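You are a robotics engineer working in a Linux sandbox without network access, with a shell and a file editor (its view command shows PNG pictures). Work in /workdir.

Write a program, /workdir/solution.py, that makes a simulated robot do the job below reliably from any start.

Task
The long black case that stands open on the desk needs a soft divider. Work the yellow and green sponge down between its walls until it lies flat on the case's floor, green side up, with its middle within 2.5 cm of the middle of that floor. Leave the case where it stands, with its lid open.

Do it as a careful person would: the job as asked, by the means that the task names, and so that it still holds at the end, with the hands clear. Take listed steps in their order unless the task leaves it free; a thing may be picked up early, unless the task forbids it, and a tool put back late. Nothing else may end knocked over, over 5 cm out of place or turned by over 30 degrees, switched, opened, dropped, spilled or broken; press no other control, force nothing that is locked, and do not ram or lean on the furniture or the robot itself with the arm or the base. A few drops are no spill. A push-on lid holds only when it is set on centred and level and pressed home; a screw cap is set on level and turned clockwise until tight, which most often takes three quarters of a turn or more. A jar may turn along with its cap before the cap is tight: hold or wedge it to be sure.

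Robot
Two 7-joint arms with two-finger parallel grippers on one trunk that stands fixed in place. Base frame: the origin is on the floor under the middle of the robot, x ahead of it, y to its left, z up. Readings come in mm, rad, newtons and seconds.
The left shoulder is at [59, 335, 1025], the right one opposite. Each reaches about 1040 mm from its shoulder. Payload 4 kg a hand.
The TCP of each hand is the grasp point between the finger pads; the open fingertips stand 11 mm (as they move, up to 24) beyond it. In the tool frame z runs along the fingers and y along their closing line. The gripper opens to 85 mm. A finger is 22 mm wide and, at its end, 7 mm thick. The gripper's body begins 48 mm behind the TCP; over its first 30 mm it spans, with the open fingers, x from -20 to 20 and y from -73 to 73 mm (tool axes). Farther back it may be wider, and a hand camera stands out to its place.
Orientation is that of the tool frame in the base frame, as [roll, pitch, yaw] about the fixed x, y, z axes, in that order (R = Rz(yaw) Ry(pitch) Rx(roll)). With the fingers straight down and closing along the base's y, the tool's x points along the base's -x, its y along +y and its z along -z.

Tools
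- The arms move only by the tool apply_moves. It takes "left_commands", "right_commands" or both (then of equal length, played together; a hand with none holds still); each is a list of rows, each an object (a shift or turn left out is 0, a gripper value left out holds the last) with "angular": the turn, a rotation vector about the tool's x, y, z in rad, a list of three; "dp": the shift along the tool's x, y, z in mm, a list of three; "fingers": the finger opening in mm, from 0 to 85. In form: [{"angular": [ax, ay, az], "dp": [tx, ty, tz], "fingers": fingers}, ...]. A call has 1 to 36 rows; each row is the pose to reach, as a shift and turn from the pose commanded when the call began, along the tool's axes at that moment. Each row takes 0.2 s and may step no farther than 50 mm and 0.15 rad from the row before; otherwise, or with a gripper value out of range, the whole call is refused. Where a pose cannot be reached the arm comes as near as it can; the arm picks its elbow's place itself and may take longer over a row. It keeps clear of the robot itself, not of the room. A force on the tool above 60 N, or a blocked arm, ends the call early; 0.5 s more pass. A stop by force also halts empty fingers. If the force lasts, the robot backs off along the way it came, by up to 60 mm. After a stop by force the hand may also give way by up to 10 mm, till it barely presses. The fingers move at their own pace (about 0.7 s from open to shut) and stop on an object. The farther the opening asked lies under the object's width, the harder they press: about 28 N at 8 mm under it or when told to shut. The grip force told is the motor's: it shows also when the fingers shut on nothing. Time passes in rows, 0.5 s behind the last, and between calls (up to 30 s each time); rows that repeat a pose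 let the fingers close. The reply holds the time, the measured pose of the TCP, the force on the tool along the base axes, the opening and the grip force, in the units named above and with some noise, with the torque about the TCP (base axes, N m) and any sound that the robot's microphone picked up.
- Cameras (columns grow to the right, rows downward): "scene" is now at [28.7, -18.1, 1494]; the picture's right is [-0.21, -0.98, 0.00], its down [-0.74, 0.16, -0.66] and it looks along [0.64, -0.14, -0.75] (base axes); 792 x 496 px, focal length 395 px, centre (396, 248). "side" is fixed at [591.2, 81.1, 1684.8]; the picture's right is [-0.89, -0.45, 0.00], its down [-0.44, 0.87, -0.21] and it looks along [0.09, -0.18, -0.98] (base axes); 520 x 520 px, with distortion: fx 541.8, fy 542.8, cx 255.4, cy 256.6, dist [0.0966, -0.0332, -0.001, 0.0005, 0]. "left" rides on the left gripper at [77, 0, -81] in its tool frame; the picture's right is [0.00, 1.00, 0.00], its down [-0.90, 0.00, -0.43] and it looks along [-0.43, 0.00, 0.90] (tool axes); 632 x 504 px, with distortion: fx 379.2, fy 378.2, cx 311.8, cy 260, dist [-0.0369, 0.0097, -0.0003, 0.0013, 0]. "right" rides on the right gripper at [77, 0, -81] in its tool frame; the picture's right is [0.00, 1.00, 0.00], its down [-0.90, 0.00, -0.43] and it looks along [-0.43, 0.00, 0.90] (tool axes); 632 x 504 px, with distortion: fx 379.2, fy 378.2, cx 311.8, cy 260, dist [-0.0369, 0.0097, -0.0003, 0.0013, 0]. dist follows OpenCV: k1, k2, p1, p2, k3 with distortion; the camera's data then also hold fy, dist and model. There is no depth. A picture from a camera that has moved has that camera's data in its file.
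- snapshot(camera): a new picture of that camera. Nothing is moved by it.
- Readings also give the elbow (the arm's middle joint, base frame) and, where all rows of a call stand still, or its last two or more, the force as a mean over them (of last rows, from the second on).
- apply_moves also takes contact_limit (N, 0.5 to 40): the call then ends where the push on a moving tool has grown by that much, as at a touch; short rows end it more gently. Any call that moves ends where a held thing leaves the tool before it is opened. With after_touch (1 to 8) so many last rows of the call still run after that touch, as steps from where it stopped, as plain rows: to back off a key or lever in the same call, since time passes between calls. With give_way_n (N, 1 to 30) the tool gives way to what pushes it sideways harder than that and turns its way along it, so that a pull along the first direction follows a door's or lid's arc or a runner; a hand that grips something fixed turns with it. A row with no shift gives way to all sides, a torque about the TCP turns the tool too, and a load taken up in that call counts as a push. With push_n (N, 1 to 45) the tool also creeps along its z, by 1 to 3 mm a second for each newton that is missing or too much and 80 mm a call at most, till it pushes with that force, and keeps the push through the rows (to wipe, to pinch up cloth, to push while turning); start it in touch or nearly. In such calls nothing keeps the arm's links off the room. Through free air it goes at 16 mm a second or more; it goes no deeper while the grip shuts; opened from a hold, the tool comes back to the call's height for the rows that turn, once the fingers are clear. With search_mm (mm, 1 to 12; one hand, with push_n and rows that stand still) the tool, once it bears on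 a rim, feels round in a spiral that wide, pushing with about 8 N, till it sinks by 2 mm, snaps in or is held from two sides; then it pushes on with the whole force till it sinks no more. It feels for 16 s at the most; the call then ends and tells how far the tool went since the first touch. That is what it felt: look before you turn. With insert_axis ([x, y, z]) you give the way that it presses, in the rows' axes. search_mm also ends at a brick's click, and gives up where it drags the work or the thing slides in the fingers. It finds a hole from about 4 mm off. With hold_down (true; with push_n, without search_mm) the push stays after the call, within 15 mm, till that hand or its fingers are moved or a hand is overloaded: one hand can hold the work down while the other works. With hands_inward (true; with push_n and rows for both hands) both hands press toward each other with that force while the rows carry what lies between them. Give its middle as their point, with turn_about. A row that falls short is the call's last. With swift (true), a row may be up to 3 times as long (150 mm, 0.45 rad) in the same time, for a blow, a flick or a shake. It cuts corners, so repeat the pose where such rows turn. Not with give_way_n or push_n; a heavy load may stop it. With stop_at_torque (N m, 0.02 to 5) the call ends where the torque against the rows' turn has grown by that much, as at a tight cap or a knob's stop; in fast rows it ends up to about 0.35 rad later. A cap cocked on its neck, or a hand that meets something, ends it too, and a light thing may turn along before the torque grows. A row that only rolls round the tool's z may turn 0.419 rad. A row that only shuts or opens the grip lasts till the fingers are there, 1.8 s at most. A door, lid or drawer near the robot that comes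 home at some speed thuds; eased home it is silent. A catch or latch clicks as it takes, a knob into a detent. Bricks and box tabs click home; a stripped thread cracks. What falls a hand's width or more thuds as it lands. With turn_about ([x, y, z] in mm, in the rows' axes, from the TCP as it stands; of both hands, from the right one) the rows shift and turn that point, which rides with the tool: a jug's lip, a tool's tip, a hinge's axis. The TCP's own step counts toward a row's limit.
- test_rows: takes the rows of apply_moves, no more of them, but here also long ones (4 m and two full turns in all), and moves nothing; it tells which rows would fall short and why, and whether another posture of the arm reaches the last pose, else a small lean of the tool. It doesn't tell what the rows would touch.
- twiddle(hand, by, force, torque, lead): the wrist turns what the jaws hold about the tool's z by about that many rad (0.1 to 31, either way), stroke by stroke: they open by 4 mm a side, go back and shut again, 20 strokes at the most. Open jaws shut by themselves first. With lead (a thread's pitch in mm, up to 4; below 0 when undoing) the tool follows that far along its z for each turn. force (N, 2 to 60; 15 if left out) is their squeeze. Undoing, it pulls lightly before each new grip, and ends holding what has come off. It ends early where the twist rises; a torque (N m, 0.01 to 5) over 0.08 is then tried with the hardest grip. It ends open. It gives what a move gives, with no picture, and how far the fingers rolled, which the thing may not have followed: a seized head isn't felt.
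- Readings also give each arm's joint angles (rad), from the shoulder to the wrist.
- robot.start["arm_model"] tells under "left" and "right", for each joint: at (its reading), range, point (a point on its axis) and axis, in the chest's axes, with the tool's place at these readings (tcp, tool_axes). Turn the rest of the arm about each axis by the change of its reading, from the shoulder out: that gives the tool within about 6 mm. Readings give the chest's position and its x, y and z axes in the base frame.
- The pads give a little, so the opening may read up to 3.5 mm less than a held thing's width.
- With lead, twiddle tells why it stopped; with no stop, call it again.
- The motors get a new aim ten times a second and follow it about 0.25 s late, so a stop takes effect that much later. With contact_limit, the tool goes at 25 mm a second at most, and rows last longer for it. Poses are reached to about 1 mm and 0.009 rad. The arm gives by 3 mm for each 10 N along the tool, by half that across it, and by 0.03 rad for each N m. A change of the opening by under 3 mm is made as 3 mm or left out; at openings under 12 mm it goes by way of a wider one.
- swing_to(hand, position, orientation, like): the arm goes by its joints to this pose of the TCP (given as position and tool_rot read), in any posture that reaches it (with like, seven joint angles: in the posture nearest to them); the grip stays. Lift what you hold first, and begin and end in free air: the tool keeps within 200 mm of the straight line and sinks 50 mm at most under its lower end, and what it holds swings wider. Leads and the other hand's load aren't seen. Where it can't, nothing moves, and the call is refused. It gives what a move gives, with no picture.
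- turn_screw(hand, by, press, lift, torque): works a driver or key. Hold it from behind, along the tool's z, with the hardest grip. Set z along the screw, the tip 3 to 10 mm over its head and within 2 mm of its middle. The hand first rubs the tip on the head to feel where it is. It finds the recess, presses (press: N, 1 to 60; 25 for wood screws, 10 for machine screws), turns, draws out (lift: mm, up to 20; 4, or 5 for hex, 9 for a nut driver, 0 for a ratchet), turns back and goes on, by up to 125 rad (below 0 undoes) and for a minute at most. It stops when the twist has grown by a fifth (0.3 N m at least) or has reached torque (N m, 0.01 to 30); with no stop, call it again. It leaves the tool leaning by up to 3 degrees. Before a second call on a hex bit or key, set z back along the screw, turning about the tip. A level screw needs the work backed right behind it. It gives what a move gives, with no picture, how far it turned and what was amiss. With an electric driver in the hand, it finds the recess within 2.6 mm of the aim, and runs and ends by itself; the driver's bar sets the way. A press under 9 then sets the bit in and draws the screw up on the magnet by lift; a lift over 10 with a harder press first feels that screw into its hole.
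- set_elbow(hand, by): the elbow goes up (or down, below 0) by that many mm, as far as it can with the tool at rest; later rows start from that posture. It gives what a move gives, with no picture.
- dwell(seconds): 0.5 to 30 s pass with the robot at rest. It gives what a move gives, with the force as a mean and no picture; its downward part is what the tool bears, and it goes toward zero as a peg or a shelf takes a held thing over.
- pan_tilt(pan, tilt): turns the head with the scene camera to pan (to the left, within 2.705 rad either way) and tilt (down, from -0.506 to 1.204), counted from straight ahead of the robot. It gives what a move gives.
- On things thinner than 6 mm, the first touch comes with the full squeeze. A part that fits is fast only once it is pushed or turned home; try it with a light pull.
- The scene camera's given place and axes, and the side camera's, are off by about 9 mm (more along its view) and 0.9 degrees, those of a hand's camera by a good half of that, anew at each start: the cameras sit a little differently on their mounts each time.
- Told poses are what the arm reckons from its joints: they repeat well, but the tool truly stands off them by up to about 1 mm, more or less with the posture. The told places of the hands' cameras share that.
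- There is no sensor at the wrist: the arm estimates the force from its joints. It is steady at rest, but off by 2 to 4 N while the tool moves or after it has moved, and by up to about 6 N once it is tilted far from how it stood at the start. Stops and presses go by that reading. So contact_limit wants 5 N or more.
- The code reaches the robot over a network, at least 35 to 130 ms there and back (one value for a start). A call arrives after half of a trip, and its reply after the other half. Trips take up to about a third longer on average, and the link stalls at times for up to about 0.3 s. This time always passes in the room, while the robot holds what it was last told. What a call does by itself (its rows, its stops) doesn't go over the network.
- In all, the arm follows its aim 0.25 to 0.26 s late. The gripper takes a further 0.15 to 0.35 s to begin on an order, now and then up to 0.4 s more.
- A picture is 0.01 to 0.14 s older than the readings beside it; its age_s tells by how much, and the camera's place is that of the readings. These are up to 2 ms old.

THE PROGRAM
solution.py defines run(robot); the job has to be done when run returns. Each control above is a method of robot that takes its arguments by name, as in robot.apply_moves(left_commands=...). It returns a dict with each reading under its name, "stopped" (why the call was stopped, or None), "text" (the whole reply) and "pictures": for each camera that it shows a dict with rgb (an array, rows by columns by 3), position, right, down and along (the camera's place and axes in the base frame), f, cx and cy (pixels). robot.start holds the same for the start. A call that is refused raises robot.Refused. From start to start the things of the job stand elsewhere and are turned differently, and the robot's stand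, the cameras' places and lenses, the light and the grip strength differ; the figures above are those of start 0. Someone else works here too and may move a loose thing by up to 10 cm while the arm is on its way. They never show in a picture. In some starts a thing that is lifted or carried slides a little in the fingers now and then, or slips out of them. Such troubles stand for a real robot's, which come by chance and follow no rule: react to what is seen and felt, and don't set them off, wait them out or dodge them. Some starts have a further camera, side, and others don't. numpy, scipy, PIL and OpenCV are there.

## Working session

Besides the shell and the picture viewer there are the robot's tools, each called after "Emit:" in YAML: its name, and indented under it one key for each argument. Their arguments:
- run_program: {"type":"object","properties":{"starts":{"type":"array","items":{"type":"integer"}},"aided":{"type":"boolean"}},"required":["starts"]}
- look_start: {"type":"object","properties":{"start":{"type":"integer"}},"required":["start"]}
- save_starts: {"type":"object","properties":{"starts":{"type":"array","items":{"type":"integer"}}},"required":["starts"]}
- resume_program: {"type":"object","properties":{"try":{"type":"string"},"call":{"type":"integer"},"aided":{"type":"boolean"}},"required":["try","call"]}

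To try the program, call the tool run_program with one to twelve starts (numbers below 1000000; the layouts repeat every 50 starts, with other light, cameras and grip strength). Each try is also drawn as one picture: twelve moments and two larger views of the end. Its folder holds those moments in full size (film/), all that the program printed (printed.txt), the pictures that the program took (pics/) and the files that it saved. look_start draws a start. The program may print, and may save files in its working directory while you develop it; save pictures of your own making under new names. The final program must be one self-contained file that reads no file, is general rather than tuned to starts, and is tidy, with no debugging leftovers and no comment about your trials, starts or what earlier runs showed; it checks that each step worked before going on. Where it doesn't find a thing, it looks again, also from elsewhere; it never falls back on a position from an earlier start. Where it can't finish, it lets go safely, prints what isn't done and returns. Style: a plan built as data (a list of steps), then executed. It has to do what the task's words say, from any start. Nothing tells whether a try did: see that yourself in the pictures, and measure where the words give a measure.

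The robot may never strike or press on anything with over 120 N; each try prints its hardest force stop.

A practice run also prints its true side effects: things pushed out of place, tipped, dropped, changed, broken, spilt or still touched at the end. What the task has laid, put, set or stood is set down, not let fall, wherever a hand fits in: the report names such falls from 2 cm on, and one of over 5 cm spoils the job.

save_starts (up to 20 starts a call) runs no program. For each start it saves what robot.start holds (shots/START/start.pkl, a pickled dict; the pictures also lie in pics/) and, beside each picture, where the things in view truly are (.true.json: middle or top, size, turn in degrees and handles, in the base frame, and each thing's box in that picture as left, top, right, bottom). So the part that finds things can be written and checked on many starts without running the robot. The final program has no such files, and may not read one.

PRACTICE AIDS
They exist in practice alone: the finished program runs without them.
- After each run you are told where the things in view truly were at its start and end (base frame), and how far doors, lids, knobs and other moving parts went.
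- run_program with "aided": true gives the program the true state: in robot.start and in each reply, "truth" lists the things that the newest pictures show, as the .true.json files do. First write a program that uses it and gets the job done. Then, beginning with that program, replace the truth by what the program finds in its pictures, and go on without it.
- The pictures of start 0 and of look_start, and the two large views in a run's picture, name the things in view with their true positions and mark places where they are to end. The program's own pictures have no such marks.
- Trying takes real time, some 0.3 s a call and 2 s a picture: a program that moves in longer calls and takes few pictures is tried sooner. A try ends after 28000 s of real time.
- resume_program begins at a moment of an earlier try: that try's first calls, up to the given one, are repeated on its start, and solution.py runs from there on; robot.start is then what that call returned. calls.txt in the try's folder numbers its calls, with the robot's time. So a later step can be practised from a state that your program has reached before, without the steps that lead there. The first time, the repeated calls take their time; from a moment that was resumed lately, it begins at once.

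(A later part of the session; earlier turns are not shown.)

```bash
cd /workdir; ls runs | tail; cat runs/008_start17/log.txt; echo ------; cat runs/008_start1/log.txt
```

```text
007_start0
007_start10
007_start3
007_start5
007_start6
007_start7
007_start8
007_start9
008_start1
008_start17
ready t=0
survey t=15
    fit_case [798.  -59.4 750.   -0.8   0.    0.   96. ] 0.95 948
measure t=16
    mount_shift [-4.1 -2.7  4.9] 0.99
    fit_case [800.6 -50.6 750.9  -0.3   0.    0.   96. ] 0.97 609
    fit_sponge [798.8 116.5 782.9  -0.3   0.    0.   96. ] 1.00 308
take t=28
    fit_sponge [798.5 116.1 782.9  -0.3   0.    0.   96. ] 1.00 308
    fit_sponge [797.9 115.7 782.9  -0.1   0.    0.   96. ] 1.00 228
    fit_sponge [801.4 115.8 786.8   0.2   0.    0.2  96. ] 0.87 110
!! Setback('the sponge sits badly in the hand')
    hold left 27 [-5.4  0.   6. ] 3.5
survey t=48
    fit_case [797.2 -59.3 750.9  -0.7   0.    0.   96. ] 0.95 948
measure t=52
    fit_case [800.5 -50.5 750.8  -0.3   0.    0.   96. ] 0.98 612
    fit_sponge [797.9 115.8 782.8  -0.3   0.    0.   96. ] 1.00 308
take t=64
    fit_sponge [797.4 115.6 782.8  -0.3   0.    0.   96. ] 0.97 308
    fit_sponge [796.9 115.6 782.8  -0.2   0.    0.   96. ] 0.99 228
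    fit_sponge [800.  115.4 788.3  -0.3   0.1   0.2  96. ] 0.87 110
!! Setback('the sponge sits badly in the hand')
    hold left 27 [-5.4  0.   6. ] 3.7
survey t=84
    fit_case [797.3 -59.3 750.8  -0.7   0.    0.   96. ] 0.95 948
measure t=88
    fit_case [800.4 -50.3 751.1  -0.3   0.    0.   96. ] 0.98 612
    fit_sponge [797.2 115.4 783.1   0.1   0.    0.   96. ] 1.00 308
take t=101
    fit_sponge [796.8 115.2 783.1   0.1   0.    0.   96. ] 0.98 308
    fit_sponge [796.2 114.5 783.1   0.2   0.    0.   96. ] 1.00 230
    fit_sponge [798.6 114.  788.1   0.2   0.4   0.3  96. ] 0.87 110
!! Setback('the sponge sits badly in the hand')
    hold left 27 [-5.4  0.   6. ] 3.5
survey t=120
    fit_case [797.  -59.3 751.1  -0.7   0.    0.   96. ] 0.95 948
measure t=124
    fit_case [800.5 -50.5 751.   -0.4   0.    0.   96. ] 0.98 612
    fit_sponge [797.1 115.3 783.    0.2   0.    0.   96. ] 1.00 308
take t=136
    fit_sponge [796.8 115.3 783.    0.2   0.    0.   96. ] 1.00 308
    fit_sponge [796.1 114.7 783.    0.2   0.    0.   96. ] 0.99 230
    fit_sponge [799.7 114.9 788.3   0.4   0.3   0.   96. ] 0.89 110
!! Setback('the sponge sits badly in the hand')
    hold left 27 [-5.4  0.   6. ] 3.9
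survey t=156
    fit_case [797.  -59.3 751.   -0.7   0.    0.   96. ] 0.95 948
measure t=160
    fit_case [800.6 -50.4 750.9  -0.3   0.    0.   96. ] 0.97 612
    fit_sponge [796.3 115.1 782.9   0.6   0.    0.   96. ] 1.00 308
take t=172
    fit_sponge [795.9 115.2 782.9   0.6   0.    0.   96. ] 0.95 308
    fit_sponge [795.3 114.6 782.9   0.7   0.    0.   96. ] 0.97 230
    fit_sponge [798.2 114.  788.6   1.2   0.1  -0.3  96. ] 0.87 110
!! Setback('the sponge sits badly in the hand')
    hold left 27 [-5.4  0.   6. ] 3.4
survey t=192
    fit_case [797.2 -59.3 750.9  -0.7   0.    0.   96. ] 0.95 948
measure t=196
    fit_case [800.4 -50.3 750.9  -0.4   0.    0.   96. ] 0.99 609
    fit_sponge [796.  115.7 782.9   0.5   0.    0.   96. ] 1.00 308
take t=209
    fit_sponge [795.4 115.7 782.9   0.6   0.    0.   96. ] 0.95 308
    fit_sponge [794.7 115.4 782.9   0.6   0.    0.   96. ] 0.99 228
    fit_sponge [797.6 114.7 788.8   1.1  -0.3  -0.2  96. ] 0.87 110
!! Setback('the sponge sits badly in the hand')
    hold left 27 [-5.4  0.   6. ] 3.2
survey t=228
    fit_case [797.2 -59.3 750.9  -0.7   0.    0.   96. ] 0.95 948
measure t=233
    fit_case [800.6 -50.5 750.8  -0.3   0.    0.   96. ] 0.98 612
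    fit_sponge [795.5 115.6 782.8   1.    0.    0.   96. ] 1.00 308
take t=245
    fit_sponge [794.8 115.5 782.8   1.    0.    0.   96. ] 0.99 308
    fit_sponge [794.4 115.4 782.8   1.2   0.    0.   96. ] 1.00 228
    fit_sponge [797.2 114.4 788.6   1.2  -0.1  -0.   96. ] 0.91 106
!! Setback('the sponge sits badly in the hand')
    hold left 27 [-5.4  0.   6. ] 3.6
survey t=265
    fit_case [797.3 -59.3 750.8  -0.7   0.    0.   96. ] 0.95 948
measure t=269
    fit_case [800.5 -50.5 750.8  -0.3   0.    0.   96. ] 0.97 612
    fit_sponge [794.6 115.6 782.8   0.9   0.    0.   96. ] 1.00 308
take t=282
    fit_sponge [793.9 115.7 782.8   1.    0.    0.   96. ] 0.97 308
    fit_sponge [793.5 115.1 782.8   1.1   0.    0.   96. ] 0.98 232
    fit_sponge [797.1 114.9 788.2   1.    0.1   0.2  96. ] 0.89 110
!! Setback('the sponge sits badly in the hand')
    hold left 27 [-5.4  0.   6. ] 3.5
survey t=301
    fit_case [797.2 -59.3 750.8  -0.7   0.    0.   96. ] 0.95 948
measure t=305
    fit_case [800.4 -50.4 751.   -0.4   0.    0.   96. ] 0.99 612
    fit_sponge [794.3 115.2 783.    1.7   0.    0.   96. ] 1.00 308
take t=319
    mount_shift [-4.7 -4.4 -1.3] 1.00
    fit_case [799.8 -49.3 750.3  -0.3   0.    0.   96. ] 0.97 813
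    fit_sponge [793.7 116.1 783.    2.    0.    0.   96. ] 1.00 252
    fit_sponge [793.3 116.1 783.    1.5   0.    0.   96. ] 0.87 226
    fit_sponge [801.6 114.2 789.1  -0.7   0.   -0.1  96. ] 0.96 106
!! Setback('the sponge sits badly in the hand')
    hold right 47 [-8.8  0.   0. ] 4.9
------
ready t=0
survey t=15
    fit_case [861.4 -89.5 750.   -1.2   0.    0.   96. ] 0.95 948
measure t=16
    mount_shift [ 1.  -0.3 10.5] 0.80
    fit_case [849.4 -98.5 750.5   0.2   0.    0.   96. ] 0.99 564
    fit_sponge [801.4 163.4 782.5   0.3   0.    0.   96. ] 1.00 308
take t=30
    fit_sponge [801.9 162.3 782.5   0.3   0.    0.   96. ] 0.90 250
    fit_sponge [801.6 162.  782.5   0.4   0.    0.   96. ] 0.83 222
    fit_sponge [807.4 162.1 791.1   0.4   0.1   0.2  96. ] 0.92 106
    check_hold [  6.1   0.3 -11.3   0.    0.    0.    0. ]
    hold left 43 [-8.2  0.   0. ] 5.1
bring t=42
    fit_sponge [852.1 162.5 837.4  -0.1  -0.1  -0.   96. ] 0.91 106
    check_hold [  6.    0.5 -11.1   0.1   0.    0.    0. ]
    case_has_left False
    case_has_left False
    hold left 43 [-8.2  0.   0. ] 5.1
wedge t=49
    fit_sponge [853.6 -97.9 835.7   0.7  -0.    0.1  96. ] 0.96 106
    check_hold [  6.3   0.5 -12.2   0.3   0.    0.    0. ]
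    fit_case [849.8 -99.1 750.5   0.3   0.    0.   96. ] 1.00 237
    case_has_left False
    fit_sponge [847.3 -99.2 837.    0.2   0.    0.1  96. ] 0.96 106
    check_hold [  6.5   0.7 -11.5   0.2   0.    0.    0. ]
    fit_case [849.8 -98.9 750.5   0.3   0.    0.   96. ] 1.00 264
    case_has_left False
press t=58
    mount_shift [ 3.9 -7.5  1.6] 1.00
    fit_case [842.9 -99.4 749.8  -0.    0.    0.   96. ] 0.97 810
    fit_sponge [843.1 -99.  791.9  -0.1   5.5  -0.7  90.7] 0.99 624
    fit_case [843.1 -99.6 749.8   0.1   0.    0.   96. ] 0.99 456
    fit_case [844.2 -99.6 749.8   0.    0.    0.   96. ] 0.98 420
    fit_case [843.2 -99.7 749.8   0.1   0.    0.   96. ] 0.97 453
    fit_case [843.8 -99.5 749.8   0.    0.    0.   96. ] 0.98 420
    fit_case [842.6 -99.5 749.6   0.    0.    0.   96. ] 0.98 636
    fit_sponge [839.6 -98.8 787.9  -0.1   0.6  -0.9  96.1] 0.95 624
withdraw t=111
```

```bash
cd /workdir; cat dev/p1.py
```

```text
"""Wedge the sponge crosswise into the open case, as a divider that lies flat on the case's floor.

The sponge is a little longer than the case is wide inside. A hand takes it by its long sides, lowers it
between the walls and lets go; the fingertips then press down each end till the camera shows it flat.
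The hands lean forward to reach the desk and carry their cameras on top, so these look nearly straight down.

Lengths are in mm and angles in rad. A pose is (x, y, z, yaw, pitch, roll, stretch along its own x).
The case's origin is the middle of its underside, with x toward the lid. The sponge's origin is the middle
of its green face, with x along its length.
"""
import itertools

import cv2
import numpy as np
from scipy.ndimage import map_coordinates
from scipy.optimize import least_squares
from scipy.spatial.transform import Rotation

DESK_GUESS = 750.0                     # only seeds the search; the height is then measured
SPONGE = np.array([96.0, 66.0, 32.0])
CASE = np.array([100.0, 220.0, 52.0])
WALL = 5.0                             # thickness of the case's walls and floor
LID_SLOPE = np.radians(65)
SEATED = WALL + SPONGE[2]              # height of the green face over the desk when the job is done

REST_JOINTS = [-0.15, 0.17, -0.05, 1.95, -0.1, 0.6, 0.3]
LEANS = np.radians(np.arange(25, 66))  # how far a hand may lean forward from the vertical
STEEPEST_IN_CASE = np.radians(49)      # beyond this the knuckles meet the front wall too early
CRUISE = 185.0                         # height of the TCP over the desk that clears the lid
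OPEN, AROUND, GRIP, PRESS = 85.0, 78.0, 42.0, 28.0  # finger openings
FORE = -2.5                            # the sponge enters a little nearer the front wall than the lid
SETBACKS = 8                           # how often the plan may go back to an earlier step


class Setback(Exception):
    """A step has not worked. `resume` is the step to go on from, or None if there is no way on."""

    def __init__(self, reason, resume="survey"):
        super().__init__(reason)
        self.resume = resume


# ---------------------------------------------------------------- shapes

def turn(axis, angle):
    return Rotation.from_euler(axis, angle).as_matrix()


def wrap(angle):
    """The angle folded into half a turn around zero."""
    return (angle + np.pi / 2) % np.pi - np.pi / 2


def make_pose(origin, yaw=0.0):
    return np.r_[origin, yaw, 0.0, 0.0, 1.0]


def frame(pose):
    return turn("ZYX", pose[3:6])


def place(pose, points):
    """Points of a thing's own frame, in the base frame."""
    return (np.asarray(points, float) * [pose[6], 1, 1]) @ frame(pose).T + pose[:3]


def local(pose, points):
    """Points of the base frame, in a thing's own frame."""
    return (np.asarray(points, float) - pose[:3]) @ frame(pose)


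def box(low, high):
    return np.array(list(itertools.product(*zip(low, high))), float)


def rounded(half_a, half_b, radius):
    """The rim of a rectangle with rounded corners."""
    arc = np.linspace(0, np.pi / 2, 4)
    corner = np.c_[half_a + radius * (np.cos(arc) - 1), half_b + radius * (np.sin(arc) - 1)]
    return np.vstack([corner * signs for signs in itertools.product((-1, 1), repeat=2)])


HINGE = np.array([CASE[0] / 2, 0, CASE[2]])
LID_AXES = turn("y", -LID_SLOPE)
BODY = np.array([(-49.5, -109.0, 0.0), (49.5, 109.0, 51.0)])  # opposite corners, less the rounded edges
LID = np.array([(0.6, -109.0, -4.5), (103.7, 109.0, -0.7)])   # the same in the lid's axes, from the hinge
CASE_SOLIDS = [box(*BODY), box(*LID) @ LID_AXES.T + HINGE]
SPONGE_SOLID = box(-SPONGE * [0.5, 0.5, 1], SPONGE * [0.5, 0.5, 0])
GREEN_SOLIDS = [np.array([(x, y, z) for x, y in rounded(47.1, 32.2, 7.3) for z in (-1.5, -6.0)])]
OPEN_PADS = [np.array([(x, side * y, z - 8.2) for x, z in rounded(10.7, 19, 4.5) for y in (42.5, 48.9)])
             for side in (-1, 1)]


def tip_reach(opening):
    """How far the fingertips stand beyond the TCP; the linkage moves them forward as they shut."""
    return np.sqrt(57.5 ** 2 - (opening / 2 - 5.5) ** 2) - 33.0


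def gripper_solids(opening):
    """Convex parts that enclose the fingers and the body, in the tool frame."""
    tip, inner = tip_reach(opening), opening / 2
    solids = [box((-20, -73, -80), (20, 73, -50))]
    for side in (-1, 1):
        def section(half_width, thickness, z):
            return box((-half_width, side * inner, z), (half_width, side * (inner + thickness), z))[::2]
        solids += [np.r_[section(11, 8, tip), section(11, 13, tip - 12), section(12, 15, tip - 35)],
                   np.r_[section(12, 15, tip - 35), section(14, 31, tip - 48), section(14, 31, -55)]]
    return solids


def skin(solids):
    """Points spread over convex solids: their corners and points between each two of them."""
    return np.array([a + share * (b - a) for solid in solids for a, b in itertools.combinations(solid, 2)
                     for share in np.linspace(0, 1, 5)])


def case_gap(case, points):
    """The least distance from these points to the case's body, taken as solid, and to its lid."""
    def gap(bounds, spots):
        return np.linalg.norm(spots - np.clip(spots, *bounds), axis=1).min()

    spots = local(case, points)
    return min(gap(BODY, spots), gap(LID, (spots - HINGE) @ LID_AXES))


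def leaning(lean, heading=0.0):
    """Tool axes with the fingers down and forward, closing across the heading, and the camera on top."""
    return turn("z", heading) @ turn("y", -lean) @ np.diag([1.0, -1.0, -1.0])


# ---------------------------------------------------------------- seeing

class View:
    """One picture, with its camera's geometry and the colour maps that tell desk, case and sponge apart."""

    def __init__(self, picture, shift=(0, 0, 0)):
        self.axes = np.array([picture[key] for key in ("right", "down", "along")], float)
        self.eye = np.array(picture["position"], float) + np.asarray(shift) @ self.axes
        self.focal = np.array([picture["f"], picture.get("fy", picture["f"])], float)
        self.centre = np.array([picture["cx"], picture["cy"]], float)
        self.dist = np.array(picture.get("dist", np.zeros(5)), float)
        red, green, blue = cv2.split(cv2.GaussianBlur(picture["rgb"].astype(np.float32), (0, 0), 0.9))
        self.warmth = np.sqrt(np.maximum(red - blue, 0) + 20)
        self.wood = np.clip(((red - blue) / (red + blue + 12) - 0.15) / 0.35, 0, 1)
        leafy = np.minimum((green - red) / (green + red + 8), (green - blue) / (green + blue + 8))
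        self.not_green = 1 - np.clip(leafy / 0.13, 0, 1)
        self.redness = (red - green) / 10
        self.hidden = np.zeros(red.shape, np.uint8)

    def project(self, points):
        ray = (np.asarray(points, float) - self.eye) @ self.axes.T
        depth = np.maximum(ray[..., 2], 1.0)
        x, y = np.clip(ray[..., 0] / depth, -1.5, 1.5), np.clip(ray[..., 1] / depth, -1.5, 1.5)
        k1, k2, p1, p2, k3 = self.dist
        r2 = x * x + y * y
        gain = 1 + r2 * (k1 + r2 * (k2 + r2 * k3))
        bent = [x * gain + 2 * p1 * x * y + p2 * (r2 + 2 * x * x),
                y * gain + 2 * p2 * x * y + p1 * (r2 + 2 * y * y)]
        return np.stack(bent, -1) * self.focal + self.centre

    def lift(self, pixels, height):
        """Where the rays through these pixels meet a level plane."""
        plain = (np.asarray(pixels, float).reshape(-1, 1, 2) - self.centre) / self.focal
        plain = cv2.undistortPoints(plain, np.eye(3), self.dist)[:, 0]
        rays = np.c_[plain, np.ones(len(plain))] @ self.axes
        return self.eye + rays * ((height - self.eye[2]) / np.minimum(rays[:, 2], -1e-3))[:, None]

    def hide(self, points):
        """Mark what lies behind the convex hull of these points as unseen."""
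        cv2.fillConvexPoly(self.hidden, cv2.convexHull(self.project(points).astype(np.int32)), 1)

    def shows(self, pixels):
        rows, cols = self.hidden.shape
        u, v = np.moveaxis(np.round(pixels).astype(int), -1, 0)
        inside = (u >= 2) & (u < cols - 2) & (v >= 2) & (v < rows - 2)
        return inside & (self.hidden[v.clip(0, rows - 1), u.clip(0, cols - 1)] == 0)

    def sample(self, layer, pixels):
        return map_coordinates(getattr(self, layer), [pixels[..., 1], pixels[..., 0]], order=1, mode="nearest")


def outline(view, solids, pose, spacing):
    """Points on the silhouette of joined convex solids, in their own frame, with outward image normals."""
    flat = [view.project(place(pose, solid)).astype(np.float32) for solid in solids]
    orders = [cv2.convexHull(pixels, returnPoints=False)[:, 0] for pixels in flat]
    points, normals = [], []
    for k, (solid, pixels, order) in enumerate(zip(solids, flat, orders)):
        others = [flat[j][orders[j]] for j in range(len(solids)) if j != k]
        for a, b in zip(order, np.roll(order, -1)):
            edge = pixels[b] - pixels[a]
            normal = np.array([edge[1], -edge[0]]) / max(np.linalg.norm(edge), 1e-6)
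            count = int(round(np.linalg.norm(solid[b] - solid[a]) / spacing))
            for share in (np.arange(count) + 0.5) / max(count, 1):
                beside = tuple((pixels[a] + share * edge + 8 * normal).tolist())
                if all(cv2.pointPolygonTest(hull, beside, False) < 0 for hull in others):
                    points.append(solid[a] + share * (solid[b] - solid[a]))
                    normals.append(normal)
    return np.reshape(points, (-1, 3)), np.reshape(normals, (-1, 2))


def contrast(view, layer, points, normals, shifts, gap):
    """For each shift of an outline: how much higher the layer is `gap` pixels outside it than inside."""
    pixels = view.project(points + shifts[:, None])
    outer, inner = pixels + gap * normals, pixels - gap * normals
    seen = view.shows(outer) & view.shows(inner)
    return ((view.sample(layer, outer) - view.sample(layer, inner)) * seen).sum(1) / (seen.sum(1) + 10)


def find_edges(view, solids, pose, spacing, layer, reach):
    """Search across the outline, `reach` pixels each way, for the steepest outward rise of the layer."""
    points, normals = outline(view, solids, pose, spacing)
    pixels = view.project(place(pose, points))
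    seen = view.shows(pixels + 3 * normals) & view.shows(pixels - 3 * normals)
    points, normals, pixels = points[seen], normals[seen], pixels[seen]
    steps = np.arange(-reach - 1.5, reach + 1.6, 0.25)
    probes = pixels[:, None] + steps[:, None] * normals[:, None]
    profile = view.sample(layer, probes)
    rise = (profile[:, 12:] - profile[:, :-12]) * view.shows(probes[:, 6:-6])
    weight = np.maximum(rise - 0.8 * rise.max(1, keepdims=True), 0) + 1e-9
    weight *= np.abs(steps[6:-6] - steps[6:-6][rise.argmax(1), None]) < 2
    edges = pixels + (weight @ steps[6:-6] / weight.sum(1))[:, None] * normals
    found = rise.max(1) > {"wood": 0.15, "not_green": 0.15, "warmth": 0.6, "redness": 0.4}[layer]
    return view, points[found], normals[found], edges[found], len(points)


def fit_outline(views, solids, pose, free, passes, spacing, slack=1.5):
    """Adjust the `free` numbers of a pose till its silhouette lies on the edges in the views.

    Gives the pose, the share of the outline in sight that has an edge within `slack` pixels,
    and the length in sight.
    """
    start, pose = np.array(pose, float), np.array(pose, float)
    units = np.array([1, 1, 1, 0.02, 0.02, 0.02, 0.02])[free]
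    for layer, reach in passes:
        matches = [find_edges(view, solids, pose, spacing, layer, reach) for view in views]
        if sum(len(match[1]) for match in matches) < 12:
            return start, 0.0, spacing * sum(match[4] for match in matches)

        def misses(change):
            pose[free] = start[free] + change * units
            return np.concatenate([((view.project(place(pose, points)) - edges) * normals).sum(1)
                                   for view, points, normals, edges, _ in matches])

        best = least_squares(lambda change: np.r_[misses(change), 0.03 * change],
                             (pose - start)[free] / units, loss="cauchy", f_scale=max(reach / 4, 0.7))
        close = np.sum(np.abs(misses(best.x)) < slack)
    in_sight = sum(match[4] for match in matches)
    return pose, close / in_sight, spacing * in_sight


def mount_shift(view, tcp, axes):
    """How far a hand camera sits off its told place, from its open fingertips seen against the desk."""
    pads = [pad @ axes.T for pad in OPEN_PADS]
    across, along = np.arange(-13, 13.1, 1.0), np.arange(-26, 26.1, 2.0)
    shifts = np.array(list(itertools.product(across, across, along))) @ view.axes
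    points, normals = outline(view, pads, make_pose(tcp), 1.2)
    tips = (points @ axes)[:, 2] > 3
    score = contrast(view, "warmth", tcp + points[tips], normals[tips], shifts, 3)
    pose = make_pose(tcp + shifts[score.argmax()])
    view.hidden[int(view.project(pose[:3] + axes @ [0, 0, 11])[1]):] = 1
    pose, support, _ = fit_outline([view], pads, pose, [0, 1, 2], [("warmth", 5), ("warmth", 3)], 0.7)
    return view.axes @ (tcp - pose[:3]), support


def search_case(view, centre, spans, pitch, yaws):
    """Rough poses of the case around `centre`, best first: a dark shape with desk all around it."""
    inner = np.vstack([0.7 * solid + 0.3 * solid.mean(0) for solid in CASE_SOLIDS])
    shifts = pitch * np.array([(x - 4.5, y - 4.5, 0) for x in range(10) for y in range(10)])
    tiles = [np.arange(5 * pitch - span, span, 10 * pitch) for span in spans]
    results = []
    for dx, dy in itertools.product(*tiles):
        tile = []
        for yaw in yaws:
            pose = make_pose(centre + np.array([dx, dy, 0]), yaw)
            points, normals = outline(view, CASE_SOLIDS, pose, 15)
            gap = view.focal[0] * pitch / np.linalg.norm(pose[:3] - view.eye)
            score = contrast(view, "wood", place(pose, points), normals, shifts, gap)
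            score -= 0.5 * view.sample("wood", view.project(place(pose, inner) + shifts[:, None])).mean(1)
            tile.append((score.max(), make_pose(pose[:3] + shifts[score.argmax()], yaw)))
        results.append(max(tile, key=lambda result: result[0]))
    return sorted(results, key=lambda result: -result[0])


def fit_case(view, pose, free=(0, 1, 3)):
    passes = [("wood", 16), ("wood", 8), ("warmth", 4), ("warmth", 3)]
    return fit_outline([view], CASE_SOLIDS, pose, list(free), passes, 3)


def case_has_left(view, pose):
    """Whether bare desk shows where the case's opening and lid should be."""
    opening = [(x, y, CASE[2]) for x in np.linspace(-40, 40, 9) for y in np.linspace(-100, 100, 21)]
    lid = np.array([(x, y, 0) for x in np.linspace(15, 95, 9) for y in np.linspace(-100, 100, 21)])
    pixels = view.project(place(pose, np.vstack([opening, lid @ LID_AXES.T + HINGE])))
    return np.sum(view.sample("wood", pixels[view.shows(pixels)]) > 0.8) > 12


def search_sponge(view, height, case):
    """Rough poses, best first, of green patches of the sponge's size that lie on the desk or at the case."""
    mask = (cv2.GaussianBlur(view.not_green, (0, 0), 0.8) < 0.5).astype(np.uint8)
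    mask = cv2.morphologyEx(mask, cv2.MORPH_OPEN, np.ones((3, 3), np.uint8))
    ring = np.array([(65 * np.cos(a), 50 * np.sin(a), 0) for a in np.linspace(0, 2 * np.pi, 24)])
    results = []
    for contour in cv2.findContours(mask, cv2.RETR_EXTERNAL, cv2.CHAIN_APPROX_NONE)[0]:
        rim = view.lift(contour, height)[:, :2].astype(np.float32)
        middle, sides, angle = cv2.minAreaRect(rim)
        fill = cv2.contourArea(rim) / max(sides[0] * sides[1], 1)
        misfit = np.abs(np.log(np.sort(np.maximum(sides, 1))[::-1] / SPONGE[:2])).sum() + 1 - fill
        pose = make_pose([*middle, height], wrap(np.radians(angle + (90 if sides[0] < sides[1] else 0))))
        if case_gap(case, [pose[:3]]) > 40:
            around = view.project(place(pose, ring))
            misfit += 1 - np.median(np.r_[view.sample("wood", around[view.shows(around)]), 0])
        if misfit < 1.0:
            results.append((misfit + np.linalg.norm(pose[:2] - case[:2]) / 1000, pose))
    return [pose for _, pose in sorted(results, key=lambda result: result[0])]


def fit_sponge(views, pose, free=(0, 1, 3), reach=14):
    passes = [("not_green", reach), ("not_green", reach / 2), ("not_green", 5), ("redness", 4)]
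    return fit_outline(views, GREEN_SOLIDS, pose, list(free), passes, 2, slack=2.5)
```

```bash
cd /workdir; cat dev/p2.py; cat dev/dbg.py
```

```text
# ---------------------------------------------------------------- moving

class Arm:
    """One arm, with its hand and that hand's camera."""

    def __init__(self, job, name):
        self.job, self.name = job, name
        start = job.robot.start
        model = start["arm_model"][name]
        shoulder, elbow, wrist = np.array(model["point"], float)[[1, 3, 5]]
        self.shoulder = shoulder @ np.array(start["chest axes"]) + start["chest position"]
        self.span = np.linalg.norm(elbow - shoulder) + np.linalg.norm(wrist - elbow) - 17
        self.hand_length = np.linalg.norm(model["tcp"] - wrist)
        self.rest = np.array([520, 1.1 * self.shoulder[1], 1000])
        camera = start["pictures"][name]
        self.eye = (camera["position"] - self.tcp) @ self.axes
        self.along, self.down = camera["along"] @ self.axes, camera["down"] @ self.axes
        self.mount = None

    def reading(self, key):
        return self.job.readings[f"{self.name}_{key}"]

    @property
    def tcp(self):
        return np.array(self.reading("position"), float)

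    @property
    def axes(self):
        return turn("xyz", self.reading("tool_rot"))

    def reaches(self, tcp, axes):
        return np.linalg.norm(tcp - self.hand_length * axes[:, 2] - self.shoulder) <= self.span

    def play(self, rows, **limits):
        self.job.readings = self.job.robot.apply_moves(**{f"{self.name}_commands": rows}, **limits)
        return self.job.readings["stopped"]

    def grip(self, opening):
        if abs(self.reading("gripper_width") - opening) > 1.5:
            self.play([{"fingers": opening}])

    def slide(self, tcp, axes, step, **limits):
        """One straight move with two rows to settle; gives the reason if it was stopped."""
        shift = (tcp - self.tcp) @ self.axes
        swing = Rotation.from_matrix(self.axes.T @ axes).as_rotvec()
        count = int(np.clip(np.ceil(max(np.linalg.norm(shift) / step, np.linalg.norm(swing) / 0.12)), 1, 34))
        shares = np.minimum(np.arange(1, count + 3) / count, 1)
        return self.play([{"dp": (share * shift).tolist(), "angular": (share * swing).tolist()}
                          for share in shares], **limits)

    def move(self, tcp, axes=None, step=35, within=4.0):
        """A straight move through free air, repeated if it ends more than `within` off."""
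        axes = self.axes if axes is None else axes
        for _ in range(2):
            stopped = self.slide(tcp, axes, step)
            if stopped:
                raise Setback(f"the {self.name} hand was stopped: {stopped}")
            if np.linalg.norm(self.tcp - tcp) <= within:
                return
        if np.linalg.norm(self.tcp - tcp) > 6:
            raise Setback(f"the {self.name} hand fell short of its aim")

    def lower(self, tcp, axes, force):
        """A slow move that ends early at this force; gives the height by which it fell short."""
        self.slide(tcp, axes, 5, contact_limit=force)
        return self.tcp[2] - tcp[2]

    def rise(self, height):
        """Go straight up to this height, leaning further if the arm cannot reach it otherwise."""
        tcp = np.r_[self.tcp[:2], height]
        if self.tcp[2] < height - 5:
            options = [self.axes @ turn("y", more) for more in np.radians(np.arange(0, 30))]
            self.move(tcp, next((axes for axes in options if self.reaches(tcp, axes)), self.axes), 20)

    def travel(self, tcp, axes):
        """Go to a pose by a way that passes over the lid."""
        cruise = self.job.case[2] + CRUISE
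        self.rise(cruise)
        above = np.r_[tcp[:2], max(tcp[2], cruise)]
        if above[2] > tcp[2] + 5:
            options = [axes @ turn("y", more) for more in np.radians(np.arange(0, 30))]
            self.move(above, next((option for option in options if self.reaches(above, option)), axes))
        self.move(tcp, axes)

    def park(self):
        if np.linalg.norm(self.tcp - self.rest) > 20:
            self.travel(self.rest, leaning(LEANS[0]))

    def take_turn(self):
        """Clear the desk of the other hand."""
        for arm in self.job.arms:
            if arm is not self:
                arm.park()

    def viewpoint(self, target, heading, height, below):
        """The least leaning pose from which the camera, `height` over a target, sees it `below` its axis."""
        for lean in LEANS:
            axes = leaning(lean, heading)
            ray = axes @ (self.along + np.tan(below) * self.down)
            tcp = target + ray * height / ray[2] - axes @ self.eye
            if self.reaches(tcp, axes):
                return tcp, axes
        raise Setback(f"the {self.name} hand cannot get over what it has to look at", None)

    def look(self):
        return self.view(self.job.picture(self.name))

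    def view(self, picture):
        """A picture just taken by the hand's camera, corrected for its mount and with the gripper masked."""
        view = View(picture, np.zeros(3) if self.mount is None else self.mount)
        for solid in gripper_solids(self.reading("gripper_width")):
            view.hide(self.tcp + solid @ self.axes.T)
        return view


class Hold:
    """How the sponge sits in a hand: the tool's place and axes in the sponge's frame."""

    def __init__(self, arm, lean, raised):
        self.arm, self.lean = arm, lean
        self.offset = np.array([-12 * np.sin(lean), 0, raised])
        self.axes = leaning(lean)

    def tool(self, sponge):
        """The tool's pose that goes with this pose of the sponge."""
        return place(sponge, self.offset), frame(sponge) @ self.axes

    def sponge(self):
        """The sponge's pose that goes with the tool's pose now."""
        axes = self.arm.axes @ self.axes.T
        return np.r_[self.arm.tcp - axes @ self.offset, Rotation.from_matrix(axes).as_euler("ZYX"), 1.0]


class Job:
    """The robot and what is known so far."""

    def __init__(self, robot):
        self.robot, self.readings = robot, robot.start
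        self.arms = [Arm(self, name) for name in ("left", "right")]
        self.case = make_pose([0, 0, DESK_GUESS])
        self.sponge = None
        self.overview = None    # the picture that the case was found in, and its pose by that picture
        self.hold = None
        self.stage = None       # where to put the sponge down if it must change hands or be turned
        self.trail = []         # the poses that the held sponge has been carried through

    def picture(self, camera):
        return self.robot.snapshot(camera=camera)["pictures"][camera]

    def in_case(self, x, y, z):
        """A level pose of the sponge, lying across the case, at this place of the case's frame."""
        return make_pose(place(self.case, [x, y, z]), self.case[3])

    def over_case(self, y=0.0):
        return self.in_case(FORE, y, CASE[2] + SPONGE[2] + 14)

    def nearest_arm(self, point):
        return min(self.arms, key=lambda arm: np.linalg.norm(point[:2] - arm.shoulder[:2]))


# ---------------------------------------------------------------- finding

def overviews(job):
    """Pictures of the desk from ever other places: the head's first, then the hands'."""
    for pan, tilt in ((0, 0.75), (0.3, 0.65), (-0.3, 0.65)):
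        job.readings = job.robot.pan_tilt(pan=pan, tilt=tilt)
        yield View(job.picture("scene"))
    for arm in job.arms:
        for share in (0.2, 1.0):
            arm.travel(np.array([680, share * arm.shoulder[1], 1050]), leaning(np.radians(45)))
            yield arm.look()
        arm.park()


def measure_case(job, arm):
    """Measure the case from above. At a hand's first look, its fingertips show how its camera is mounted."""
    arm.take_turn()
    arm.grip(OPEN)
    brightest = 0
    for aim in (-74, -70, -62, -80, -68):
        spot = place(job.case, [aim, 0, 0])
        arm.travel(*arm.viewpoint(spot, job.case[3], 285, np.radians(13)))
        picture = job.picture(arm.name)
        if arm.mount is None:
            tips = View(picture)
            tips.warmth = brightest = np.maximum(brightest, tips.warmth)
            shift, support = mount_shift(tips, arm.tcp, arm.axes)
            arm.mount = shift if support > 0.75 else None
        view = arm.view(picture)
        yaws = job.case[3] + np.radians(np.arange(-30, 31, 5))
        rough = search_case(view, job.case[:3], (105, 105), 7, yaws)[0][1]
        pose, support, length = fit_case(view, rough, (0, 1, 2, 3))
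        moved = np.linalg.norm(pose[:2] - job.case[:2])
        if support > 0.6:
            job.case = pose
            if arm.mount is not None and length > 400 and moved < 30:
                return view
    raise Setback("the case could not be measured")


def measure_sponge(job, arm, view):
    """The sponge's pose in space, from this view and one more from beside it."""
    inward = np.sign(arm.shoulder[1] - arm.tcp[1])
    arm.move(arm.tcp + [-5, 60 * inward, 0])
    views = [view, arm.look()]
    matches = []
    for height in job.case[2] + np.arange(25, 100, 5):
        first, second = (search_sponge(each, height, job.case)[:1] for each in views)
        if first and second:
            matches.append((np.linalg.norm(first[0][:2] - second[0][:2]), first[0]))
    if not matches:
        raise Setback("the sponge is not where it was expected")
    pose, support, _ = fit_sponge(views, min(matches, key=lambda match: match[0])[1], range(7))
    if support < 0.5:
        raise Setback("the sponge's green face could not be measured")
    return pose


def check_hold(job):
    """Make sure that the sponge is in the hand, and learn from its far end how it sits there."""
    hold = job.hold
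    view, expected = hold.arm.look(), hold.sponge()
    gripper = view.hidden.copy()
    view.hidden[int(view.project(place(expected, [26, 0, 0]))[1]):] = 1
    seen, support, _ = fit_sponge([view], expected, (0, 1, 2, 3), reach=30)
    view.hidden = gripper
    if hold.arm.reading("grasp_force") < 1.5 and support < 0.5:
        job.trail = []
        raise Setback("the sponge is not in the hand")
    slid = local(expected, seen[:3])
    if support < 0.4 or np.abs(slid).max() > 14 or abs(seen[3] - expected[3]) > 0.2:
        raise Setback("the sponge sits badly in the hand")
    view.hide(place(seen, SPONGE_SOLID * 1.1))
    return view, seen - expected


# ---------------------------------------------------------------- planning

def direct_hold(job, sponge):
    """The most upright hold with which one hand can both take the sponge and put it into the case."""
    for lean, arm, pose in itertools.product(LEANS[LEANS <= STEEPEST_IN_CASE], job.arms, both_ways(sponge)):
        hold = workable_hold(job, arm, lean, pose, job.over_case(), (0, 3, 6))
        if hold:
            return hold, pose
    return None


def both_ways(sponge, twists=(0,)):
    """The sponge's pose named from either end, and turned by twists that the shutting fingers take out."""
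    for twist, end in itertools.product(twists, (0, np.pi)):
        axes = frame(sponge) @ turn("z", end + twist)
        if axes[0, 0] > -0.3:
            yield np.r_[sponge[:3], Rotation.from_matrix(axes).as_euler("ZYX"), 1.0]


def workable_hold(job, arm, lean, source, goal, heights):
    """A hold that is in reach at both poses, as deep as keeps the gripper off the case; or None."""
    for raised in heights:
        hold = Hold(arm, lean, raised)
        tcp, axes = hold.tool(source)
        if not (arm.reaches(tcp + [0, 0, 65], axes) and arm.reaches(*hold.tool(goal))):
            return None
        if source[2] > job.case[2] + SPONGE[2] + 4 and case_gap(job.case, [source[:3]]) < 45:
            return hold
        if all(case_gap(job.case, tcp + skin(gripper_solids(opening)) @ axes.T) > 2 for opening in (AROUND, 60, GRIP)):
            return hold
    return None


def free_spots(job):
    """Poses beside the case where the overview shows room for the sponge, its own place counted as free."""
    view, case = job.overview
    patch = np.array([(x, y, 0) for x in np.linspace(-62, 62, 9) for y in np.linspace(-55, 55, 9)])
    for side, y, x in itertools.product((1, -1), (200, 235), (-15, 5)):
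        spots = patch + [x, side * y, 0]
        bare = view.sample("wood", view.project(place(case, spots))) > 0.5
        own = np.abs(local(job.sponge, place(job.case, spots))[:, :2] - [15, 0]) < [85, 55]
        if np.all(bare | own.all(1)):
            for yaw in np.radians([0, 20, -20, 40, -40]):
                yield make_pose(place(job.case, [x, side * y, SPONGE[2]]), job.case[3] + yaw)


def staging_hold(job):
    """A hold, and a spot to put the sponge down, from where a direct hold is possible."""
    stages = [(way[0].lean, spot) for spot in free_spots(job) for way in [direct_hold(job, spot)] if way]
    sources = list(both_ways(job.sponge, np.radians([0, 15, -15])))
    for _, spot in sorted(stages, key=lambda stage: stage[0]):
        for pose, lean, arm in itertools.product(sources, LEANS[::2], job.arms):
            hold = workable_hold(job, arm, lean, pose, spot + [0, 0, 25, 0, 0, 0, 0], (0, 3, 6, 9))
            if hold:
                return hold, pose, spot
    raise Setback("no hand can take the sponge where it lies", None)


def clear_route(job, goal):
    """The lowest way for the held sponge to `goal`, as poses, that keeps it and the gripper off the case."""
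    hold, start = job.hold, job.hold.sponge()
    load = np.vstack([skin([SPONGE_SOLID]), hold.offset + skin(gripper_solids(GRIP)) @ hold.axes.T])
    for height in (start[2], job.over_case()[2], job.case[2] + CRUISE + 10):
        first, last = (np.r_[pose[:2], max(height, start[2]), pose[3:]] for pose in (start, goal))
        way = [first + share * (last - first) for share in np.linspace(0, 1, 20)]
        if min(case_gap(job.case, place(pose, load)) for pose in way) > 4:
            return [first, last, goal]
    raise Setback("there is no clear way to carry the sponge")


def carry(job, poses):
    for pose in poses:
        tcp, axes = job.hold.tool(pose)
        if np.linalg.norm(tcp - job.hold.arm.tcp) > 1.5 or np.abs(axes - job.hold.arm.axes).max() > 0.02:
            job.trail.append(job.hold.sponge())
            job.hold.arm.move(tcp, axes, step=20, within=1.5)


def let_go(job):
    """Put a held sponge back down by the way it came, open the hand and take it up."""
    if job.hold is None:
        return
    hold, trail = job.hold, job.trail
    job.hold, job.trail = None, []
    if hold.arm.reading("grasp_force") >= 1.5:
        for pose in trail[:0:-1]:
            hold.arm.slide(*hold.tool(pose), 20)
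        for pose in trail[:1]:
            hold.arm.lower(*hold.tool(pose), 10)
    hold.arm.grip(AROUND)
    hold.arm.rise(job.case[2] + CRUISE)


# ---------------------------------------------------------------- the steps

def ready(job):
    """Bring both hands to the sides, out of the head's view, with their cameras on top."""
    orientation = Rotation.from_matrix(leaning(LEANS[0])).as_euler("xyz").tolist()
    for arm in job.arms:
        job.readings = job.robot.swing_to(hand=arm.name, position=arm.rest.tolist(),
                                          orientation=orientation, like=REST_JOINTS)
        if np.linalg.norm(arm.tcp - arm.rest) > 20:
            raise Setback(f"the {arm.name} hand did not get ready", "ready")


def survey(job):
    """Find the case and the sponge roughly."""
    for arm in job.arms:
        arm.park()
    job.overview = None
    for view in overviews(job):
        if job.overview is None:
            yaws = np.radians(np.arange(-60, 61, 10))
            score, rough = search_case(view, np.array([800, 0, job.case[2]]), (300, 600), 10, yaws)[0]
            if score < 0.4:
                continue
            job.case = fit_case(view, rough)[0]
            job.overview = view, job.case
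        found = search_sponge(view, job.case[2] + SPONGE[2], job.case)
        if found:
            job.sponge = found[0]
            return
    raise Setback(f"the {'sponge' if job.overview else 'case'} is nowhere to be seen", None)


def measure(job):
    """Measure both things from above, with the hand that is likely to take the sponge."""
    way = direct_hold(job, make_pose(job.sponge[:3], job.case[3]))
    arm = way[0].arm if way else job.nearest_arm(job.sponge)
    before = job.case
    measure_case(job, arm)
    job.sponge[2] += job.case[2] - before[2]
    for _ in range(3):
        arm = arm if arm.reaches(job.sponge[:3] + [0, 0, 120], leaning(LEANS[-1])) else job.nearest_arm(job.sponge)
        arm.take_turn()
        arm.travel(*arm.viewpoint(job.sponge[:3], 0.0, 260, np.radians(3)))
        view = arm.look()
        found = search_sponge(view, job.case[2] + SPONGE[2], job.case)
        if not found:
            break
        pose, support, _ = fit_sponge([view], found[0])
        moved, job.sponge = np.linalg.norm(pose[:2] - job.sponge[:2]), pose
        if moved < 45:
            if support < 0.75 or case_gap(job.case, place(pose, skin([SPONGE_SOLID * 0.9]))) == 0:
                job.sponge = measure_sponge(job, arm, view)
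            return
    raise Setback("the sponge is not where it was seen")


def take(job):
    """Grip the sponge by its long sides and lift it a little."""
    if is_wedged(job):
        return "press"
    hold, source, job.stage = (*direct_hold(job, job.sponge), None) if direct_hold(job, job.sponge) else staging_hold(job)
    arm = hold.arm
    if arm.mount is None:
        measure_case(job, arm)
    arm.take_turn()
    tcp, axes = hold.tool(source)
    arm.travel(tcp + [0, 0, 45], axes)
    arm.grip(AROUND if abs(wrap(source[3] - job.sponge[3])) < 0.1 else OPEN)
    for above, allowed in ((45, 10), (0, 4)):
        if above == 0 and arm.lower(*hold.tool(source), 10) > 5:
            raise Setback("the fingers met something on their way down")
        seen, support, _ = fit_sponge([arm.look()], job.sponge)
        if support < 0.5 or np.linalg.norm(seen[:2] - job.sponge[:2]) > allowed:
            raise Setback("the sponge has moved")
        source, job.sponge = source + seen - job.sponge, seen
    job.hold = hold
    arm.grip(GRIP)
    carry(job, [source + [0, 0, 20, 0, 0, 0, 0]])
    job.trail = [source]
    check_hold(job)
    return "restage" if job.stage is not None else "bring"


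def restage(job):
    """Put the sponge down beside the case, where it can be taken for the case."""
    arm = job.hold.arm
    carry(job, clear_route(job, job.stage + [0, 0, 20, 0, 0, 0, 0]))
    check_hold(job)
    job.trail, job.sponge = [job.stage], job.stage
    let_go(job)
    return "measure"


def bring(job):
    """Line the sponge up with the case's length, then take it along that line, clear of the lid."""
    carry(job, clear_route(job, job.over_case(local(job.case, job.hold.sponge()[:3])[1])))
    view, _ = check_hold(job)
    overview, case = job.overview
    if case_has_left(view, job.case) or case_has_left(View(job.picture("scene")), case):
        raise Setback("the case has moved")
    carry(job, [job.over_case()])


def wedge(job):
    """Centre the sponge between the walls, push it down till its middle is on the floor, and let go."""
    hold, arm = job.hold, job.hold.arm
    for _ in range(3):
        view, slid = check_hold(job)
        pose, support, _ = fit_case(view, job.case)
        if support < 0.4 or case_has_left(view, pose):
            raise Setback("the case has moved")
        job.case = pose
        slid[2] = 0
        error = job.over_case() - slid - hold.sponge()
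        carry(job, [job.over_case() - slid])
        if np.linalg.norm(error[:2]) < 4:
            break
    tcp, axes = hold.tool(job.in_case(FORE, 0, SEATED) - slid)
    knuckle = (gripper_solids(GRIP)[0] @ axes.T)[:, 2].min()
    tcp[2] = max(tcp[2], job.case[2] + CASE[2] + 5 - knuckle)
    if arm.lower(tcp, axes, 20) > 12:
        raise Setback("the sponge would not go down between the walls")
    job.trail = []
    let_go(job)


def is_wedged(job):
    """Whether the sponge lies across the case, near enough to its middle to be pressed down there."""
    x, y, _ = local(job.case, job.sponge[:3])
    return abs(x) < 15 and abs(y) < 20 and abs(wrap(job.sponge[3] - job.case[3])) < 0.2


def press_end(job, arm, lean, end):
    """Press one end of the sponge (-1 front, 1 back) onto the floor with both fingertips."""
    axes = leaning(lean, job.case[3])
    edge = axes @ [-11, 0, tip_reach(PRESS) - 1]
    inside, depth = CASE[0] / 2 - WALL - 4.5, SEATED - 10
    x = inside - 22 * np.cos(lean) if end > 0 else (CASE[2] - depth) * np.tan(lean) - inside
    y = local(job.case, job.sponge[:3])[1]
    arm.move(place(job.case, [x, y, CASE[2] + 45]) - edge, axes)
    pose, support, _ = fit_case(arm.look(), job.case)
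    if support < 0.4:
        raise Setback("the case has moved")
    job.case = pose
    arm.move(place(job.case, [x, y, CASE[2] + 28]) - edge, axes, within=1.5)
    arm.lower(place(job.case, [x, y, depth]) - edge, axes, 14)
    arm.move(arm.tcp + [0, 0, 55], axes, step=12)


def press(job):
    """Press the sponge's ends down in turn till the camera shows it flat on the floor."""
    arm = job.nearest_arm(job.case)
    for rounds in range(5):
        job.sponge = measure_sponge(job, arm, measure_case(job, arm))
        if not is_wedged(job):
            raise Setback("the sponge does not lie across the case's middle", "take")
        heights = local(job.case, place(job.sponge, SPONGE_SOLID[1::2]))[:, 2] - SEATED
        if rounds and heights.max() < 4:
            off = np.linalg.norm(local(job.case, job.sponge[:3])[:2])
            print(f"The sponge lies flat across the case, {off:.0f} mm from the middle of its floor.")
            return
        far = place(job.case, [25, 0, CASE[2] + 75])
        lean = next((lean for lean in LEANS if arm.reaches(far, leaning(lean, job.case[3]))), LEANS[-1])
        arm.grip(PRESS)
        for end in (-1, 1, -1, 1):
            press_end(job, arm, lean, end)
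    raise Setback("the sponge does not stay down", None)


def withdraw(job):
    for arm in job.arms:
        arm.park()


# Each step goes on to the next, unless it names another.
PLAN = [
    ("ready", ready),
    ("survey", survey),
    ("measure", measure),
    ("take", take),
    ("restage", restage),
    ("bring", bring),
    ("wedge", wedge),
    ("press", press),
    ("withdraw", withdraw),
]


def run(robot):
    job = Job(robot)
    names = [name for name, _ in PLAN]
    index = setbacks = 0
    while index < len(PLAN):
        name, step = PLAN[index]
        try:
            following = step(job)
        except (Setback, robot.Refused) as trouble:
            setbacks += 1
            following = getattr(trouble, "resume", "survey")
            print(f"{name}: {trouble}")
            let_go(job)
            if following is None or setbacks > SETBACKS:
                print("Not done: the sponge does not lie flat in the middle of the case.")
                withdraw(job)
                return
        index = names.index(following) if following else index + 1


# ---- debug wrappers
np.set_printoptions(precision=1, suppress=True, linewidth=160)
_U = np.array([1, 1, 1, 57.3, 57.3, 57.3, 96])
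_LOG = []
def _log(*a):
    _LOG.append(' '.join(str(x) for x in a))
def _wrap(name, fmt):
    f = globals()[name]
    def g(*a, **k):
        r = f(*a, **k); _log('   ', name, fmt(r)); return r
    globals()[name] = g
for _n in ('fit_case', 'fit_sponge'): _wrap(_n, lambda r: '%s %.2f %d' % (r[0] * _U, r[1], r[2]))
_wrap('mount_shift', lambda r: '%s %.2f' % r)
_wrap('check_hold', lambda r: r[1] * _U)
_wrap('case_has_left', lambda r: r)
def _step(name, f):
    def g(job):
        _log(name, 't=%.0f' % job.readings['clock'])
        try:
            return f(job)
        except Exception as e:
            _log('!!', repr(e)); raise
        finally:
            if job.hold: _log('    hold', job.hold.arm.name, '%.0f' % np.degrees(job.hold.lean), job.hold.offset, job.hold.arm.reading('grasp_force'))
            for t in job.readings.get('truth', []):
                if t['name'] == 'sponge': _log('    TRUE sponge', t['centre'], t['top_z'])
                if t['name'] == 'microphone case inside': _log('    TRUE case', t['top'], t['yaw'])
            open('log.txt', 'w').write('\n'.join(_LOG) + '\n')
    return g
PLAN = [(n, _step(n, f)) for n, f in PLAN]
```

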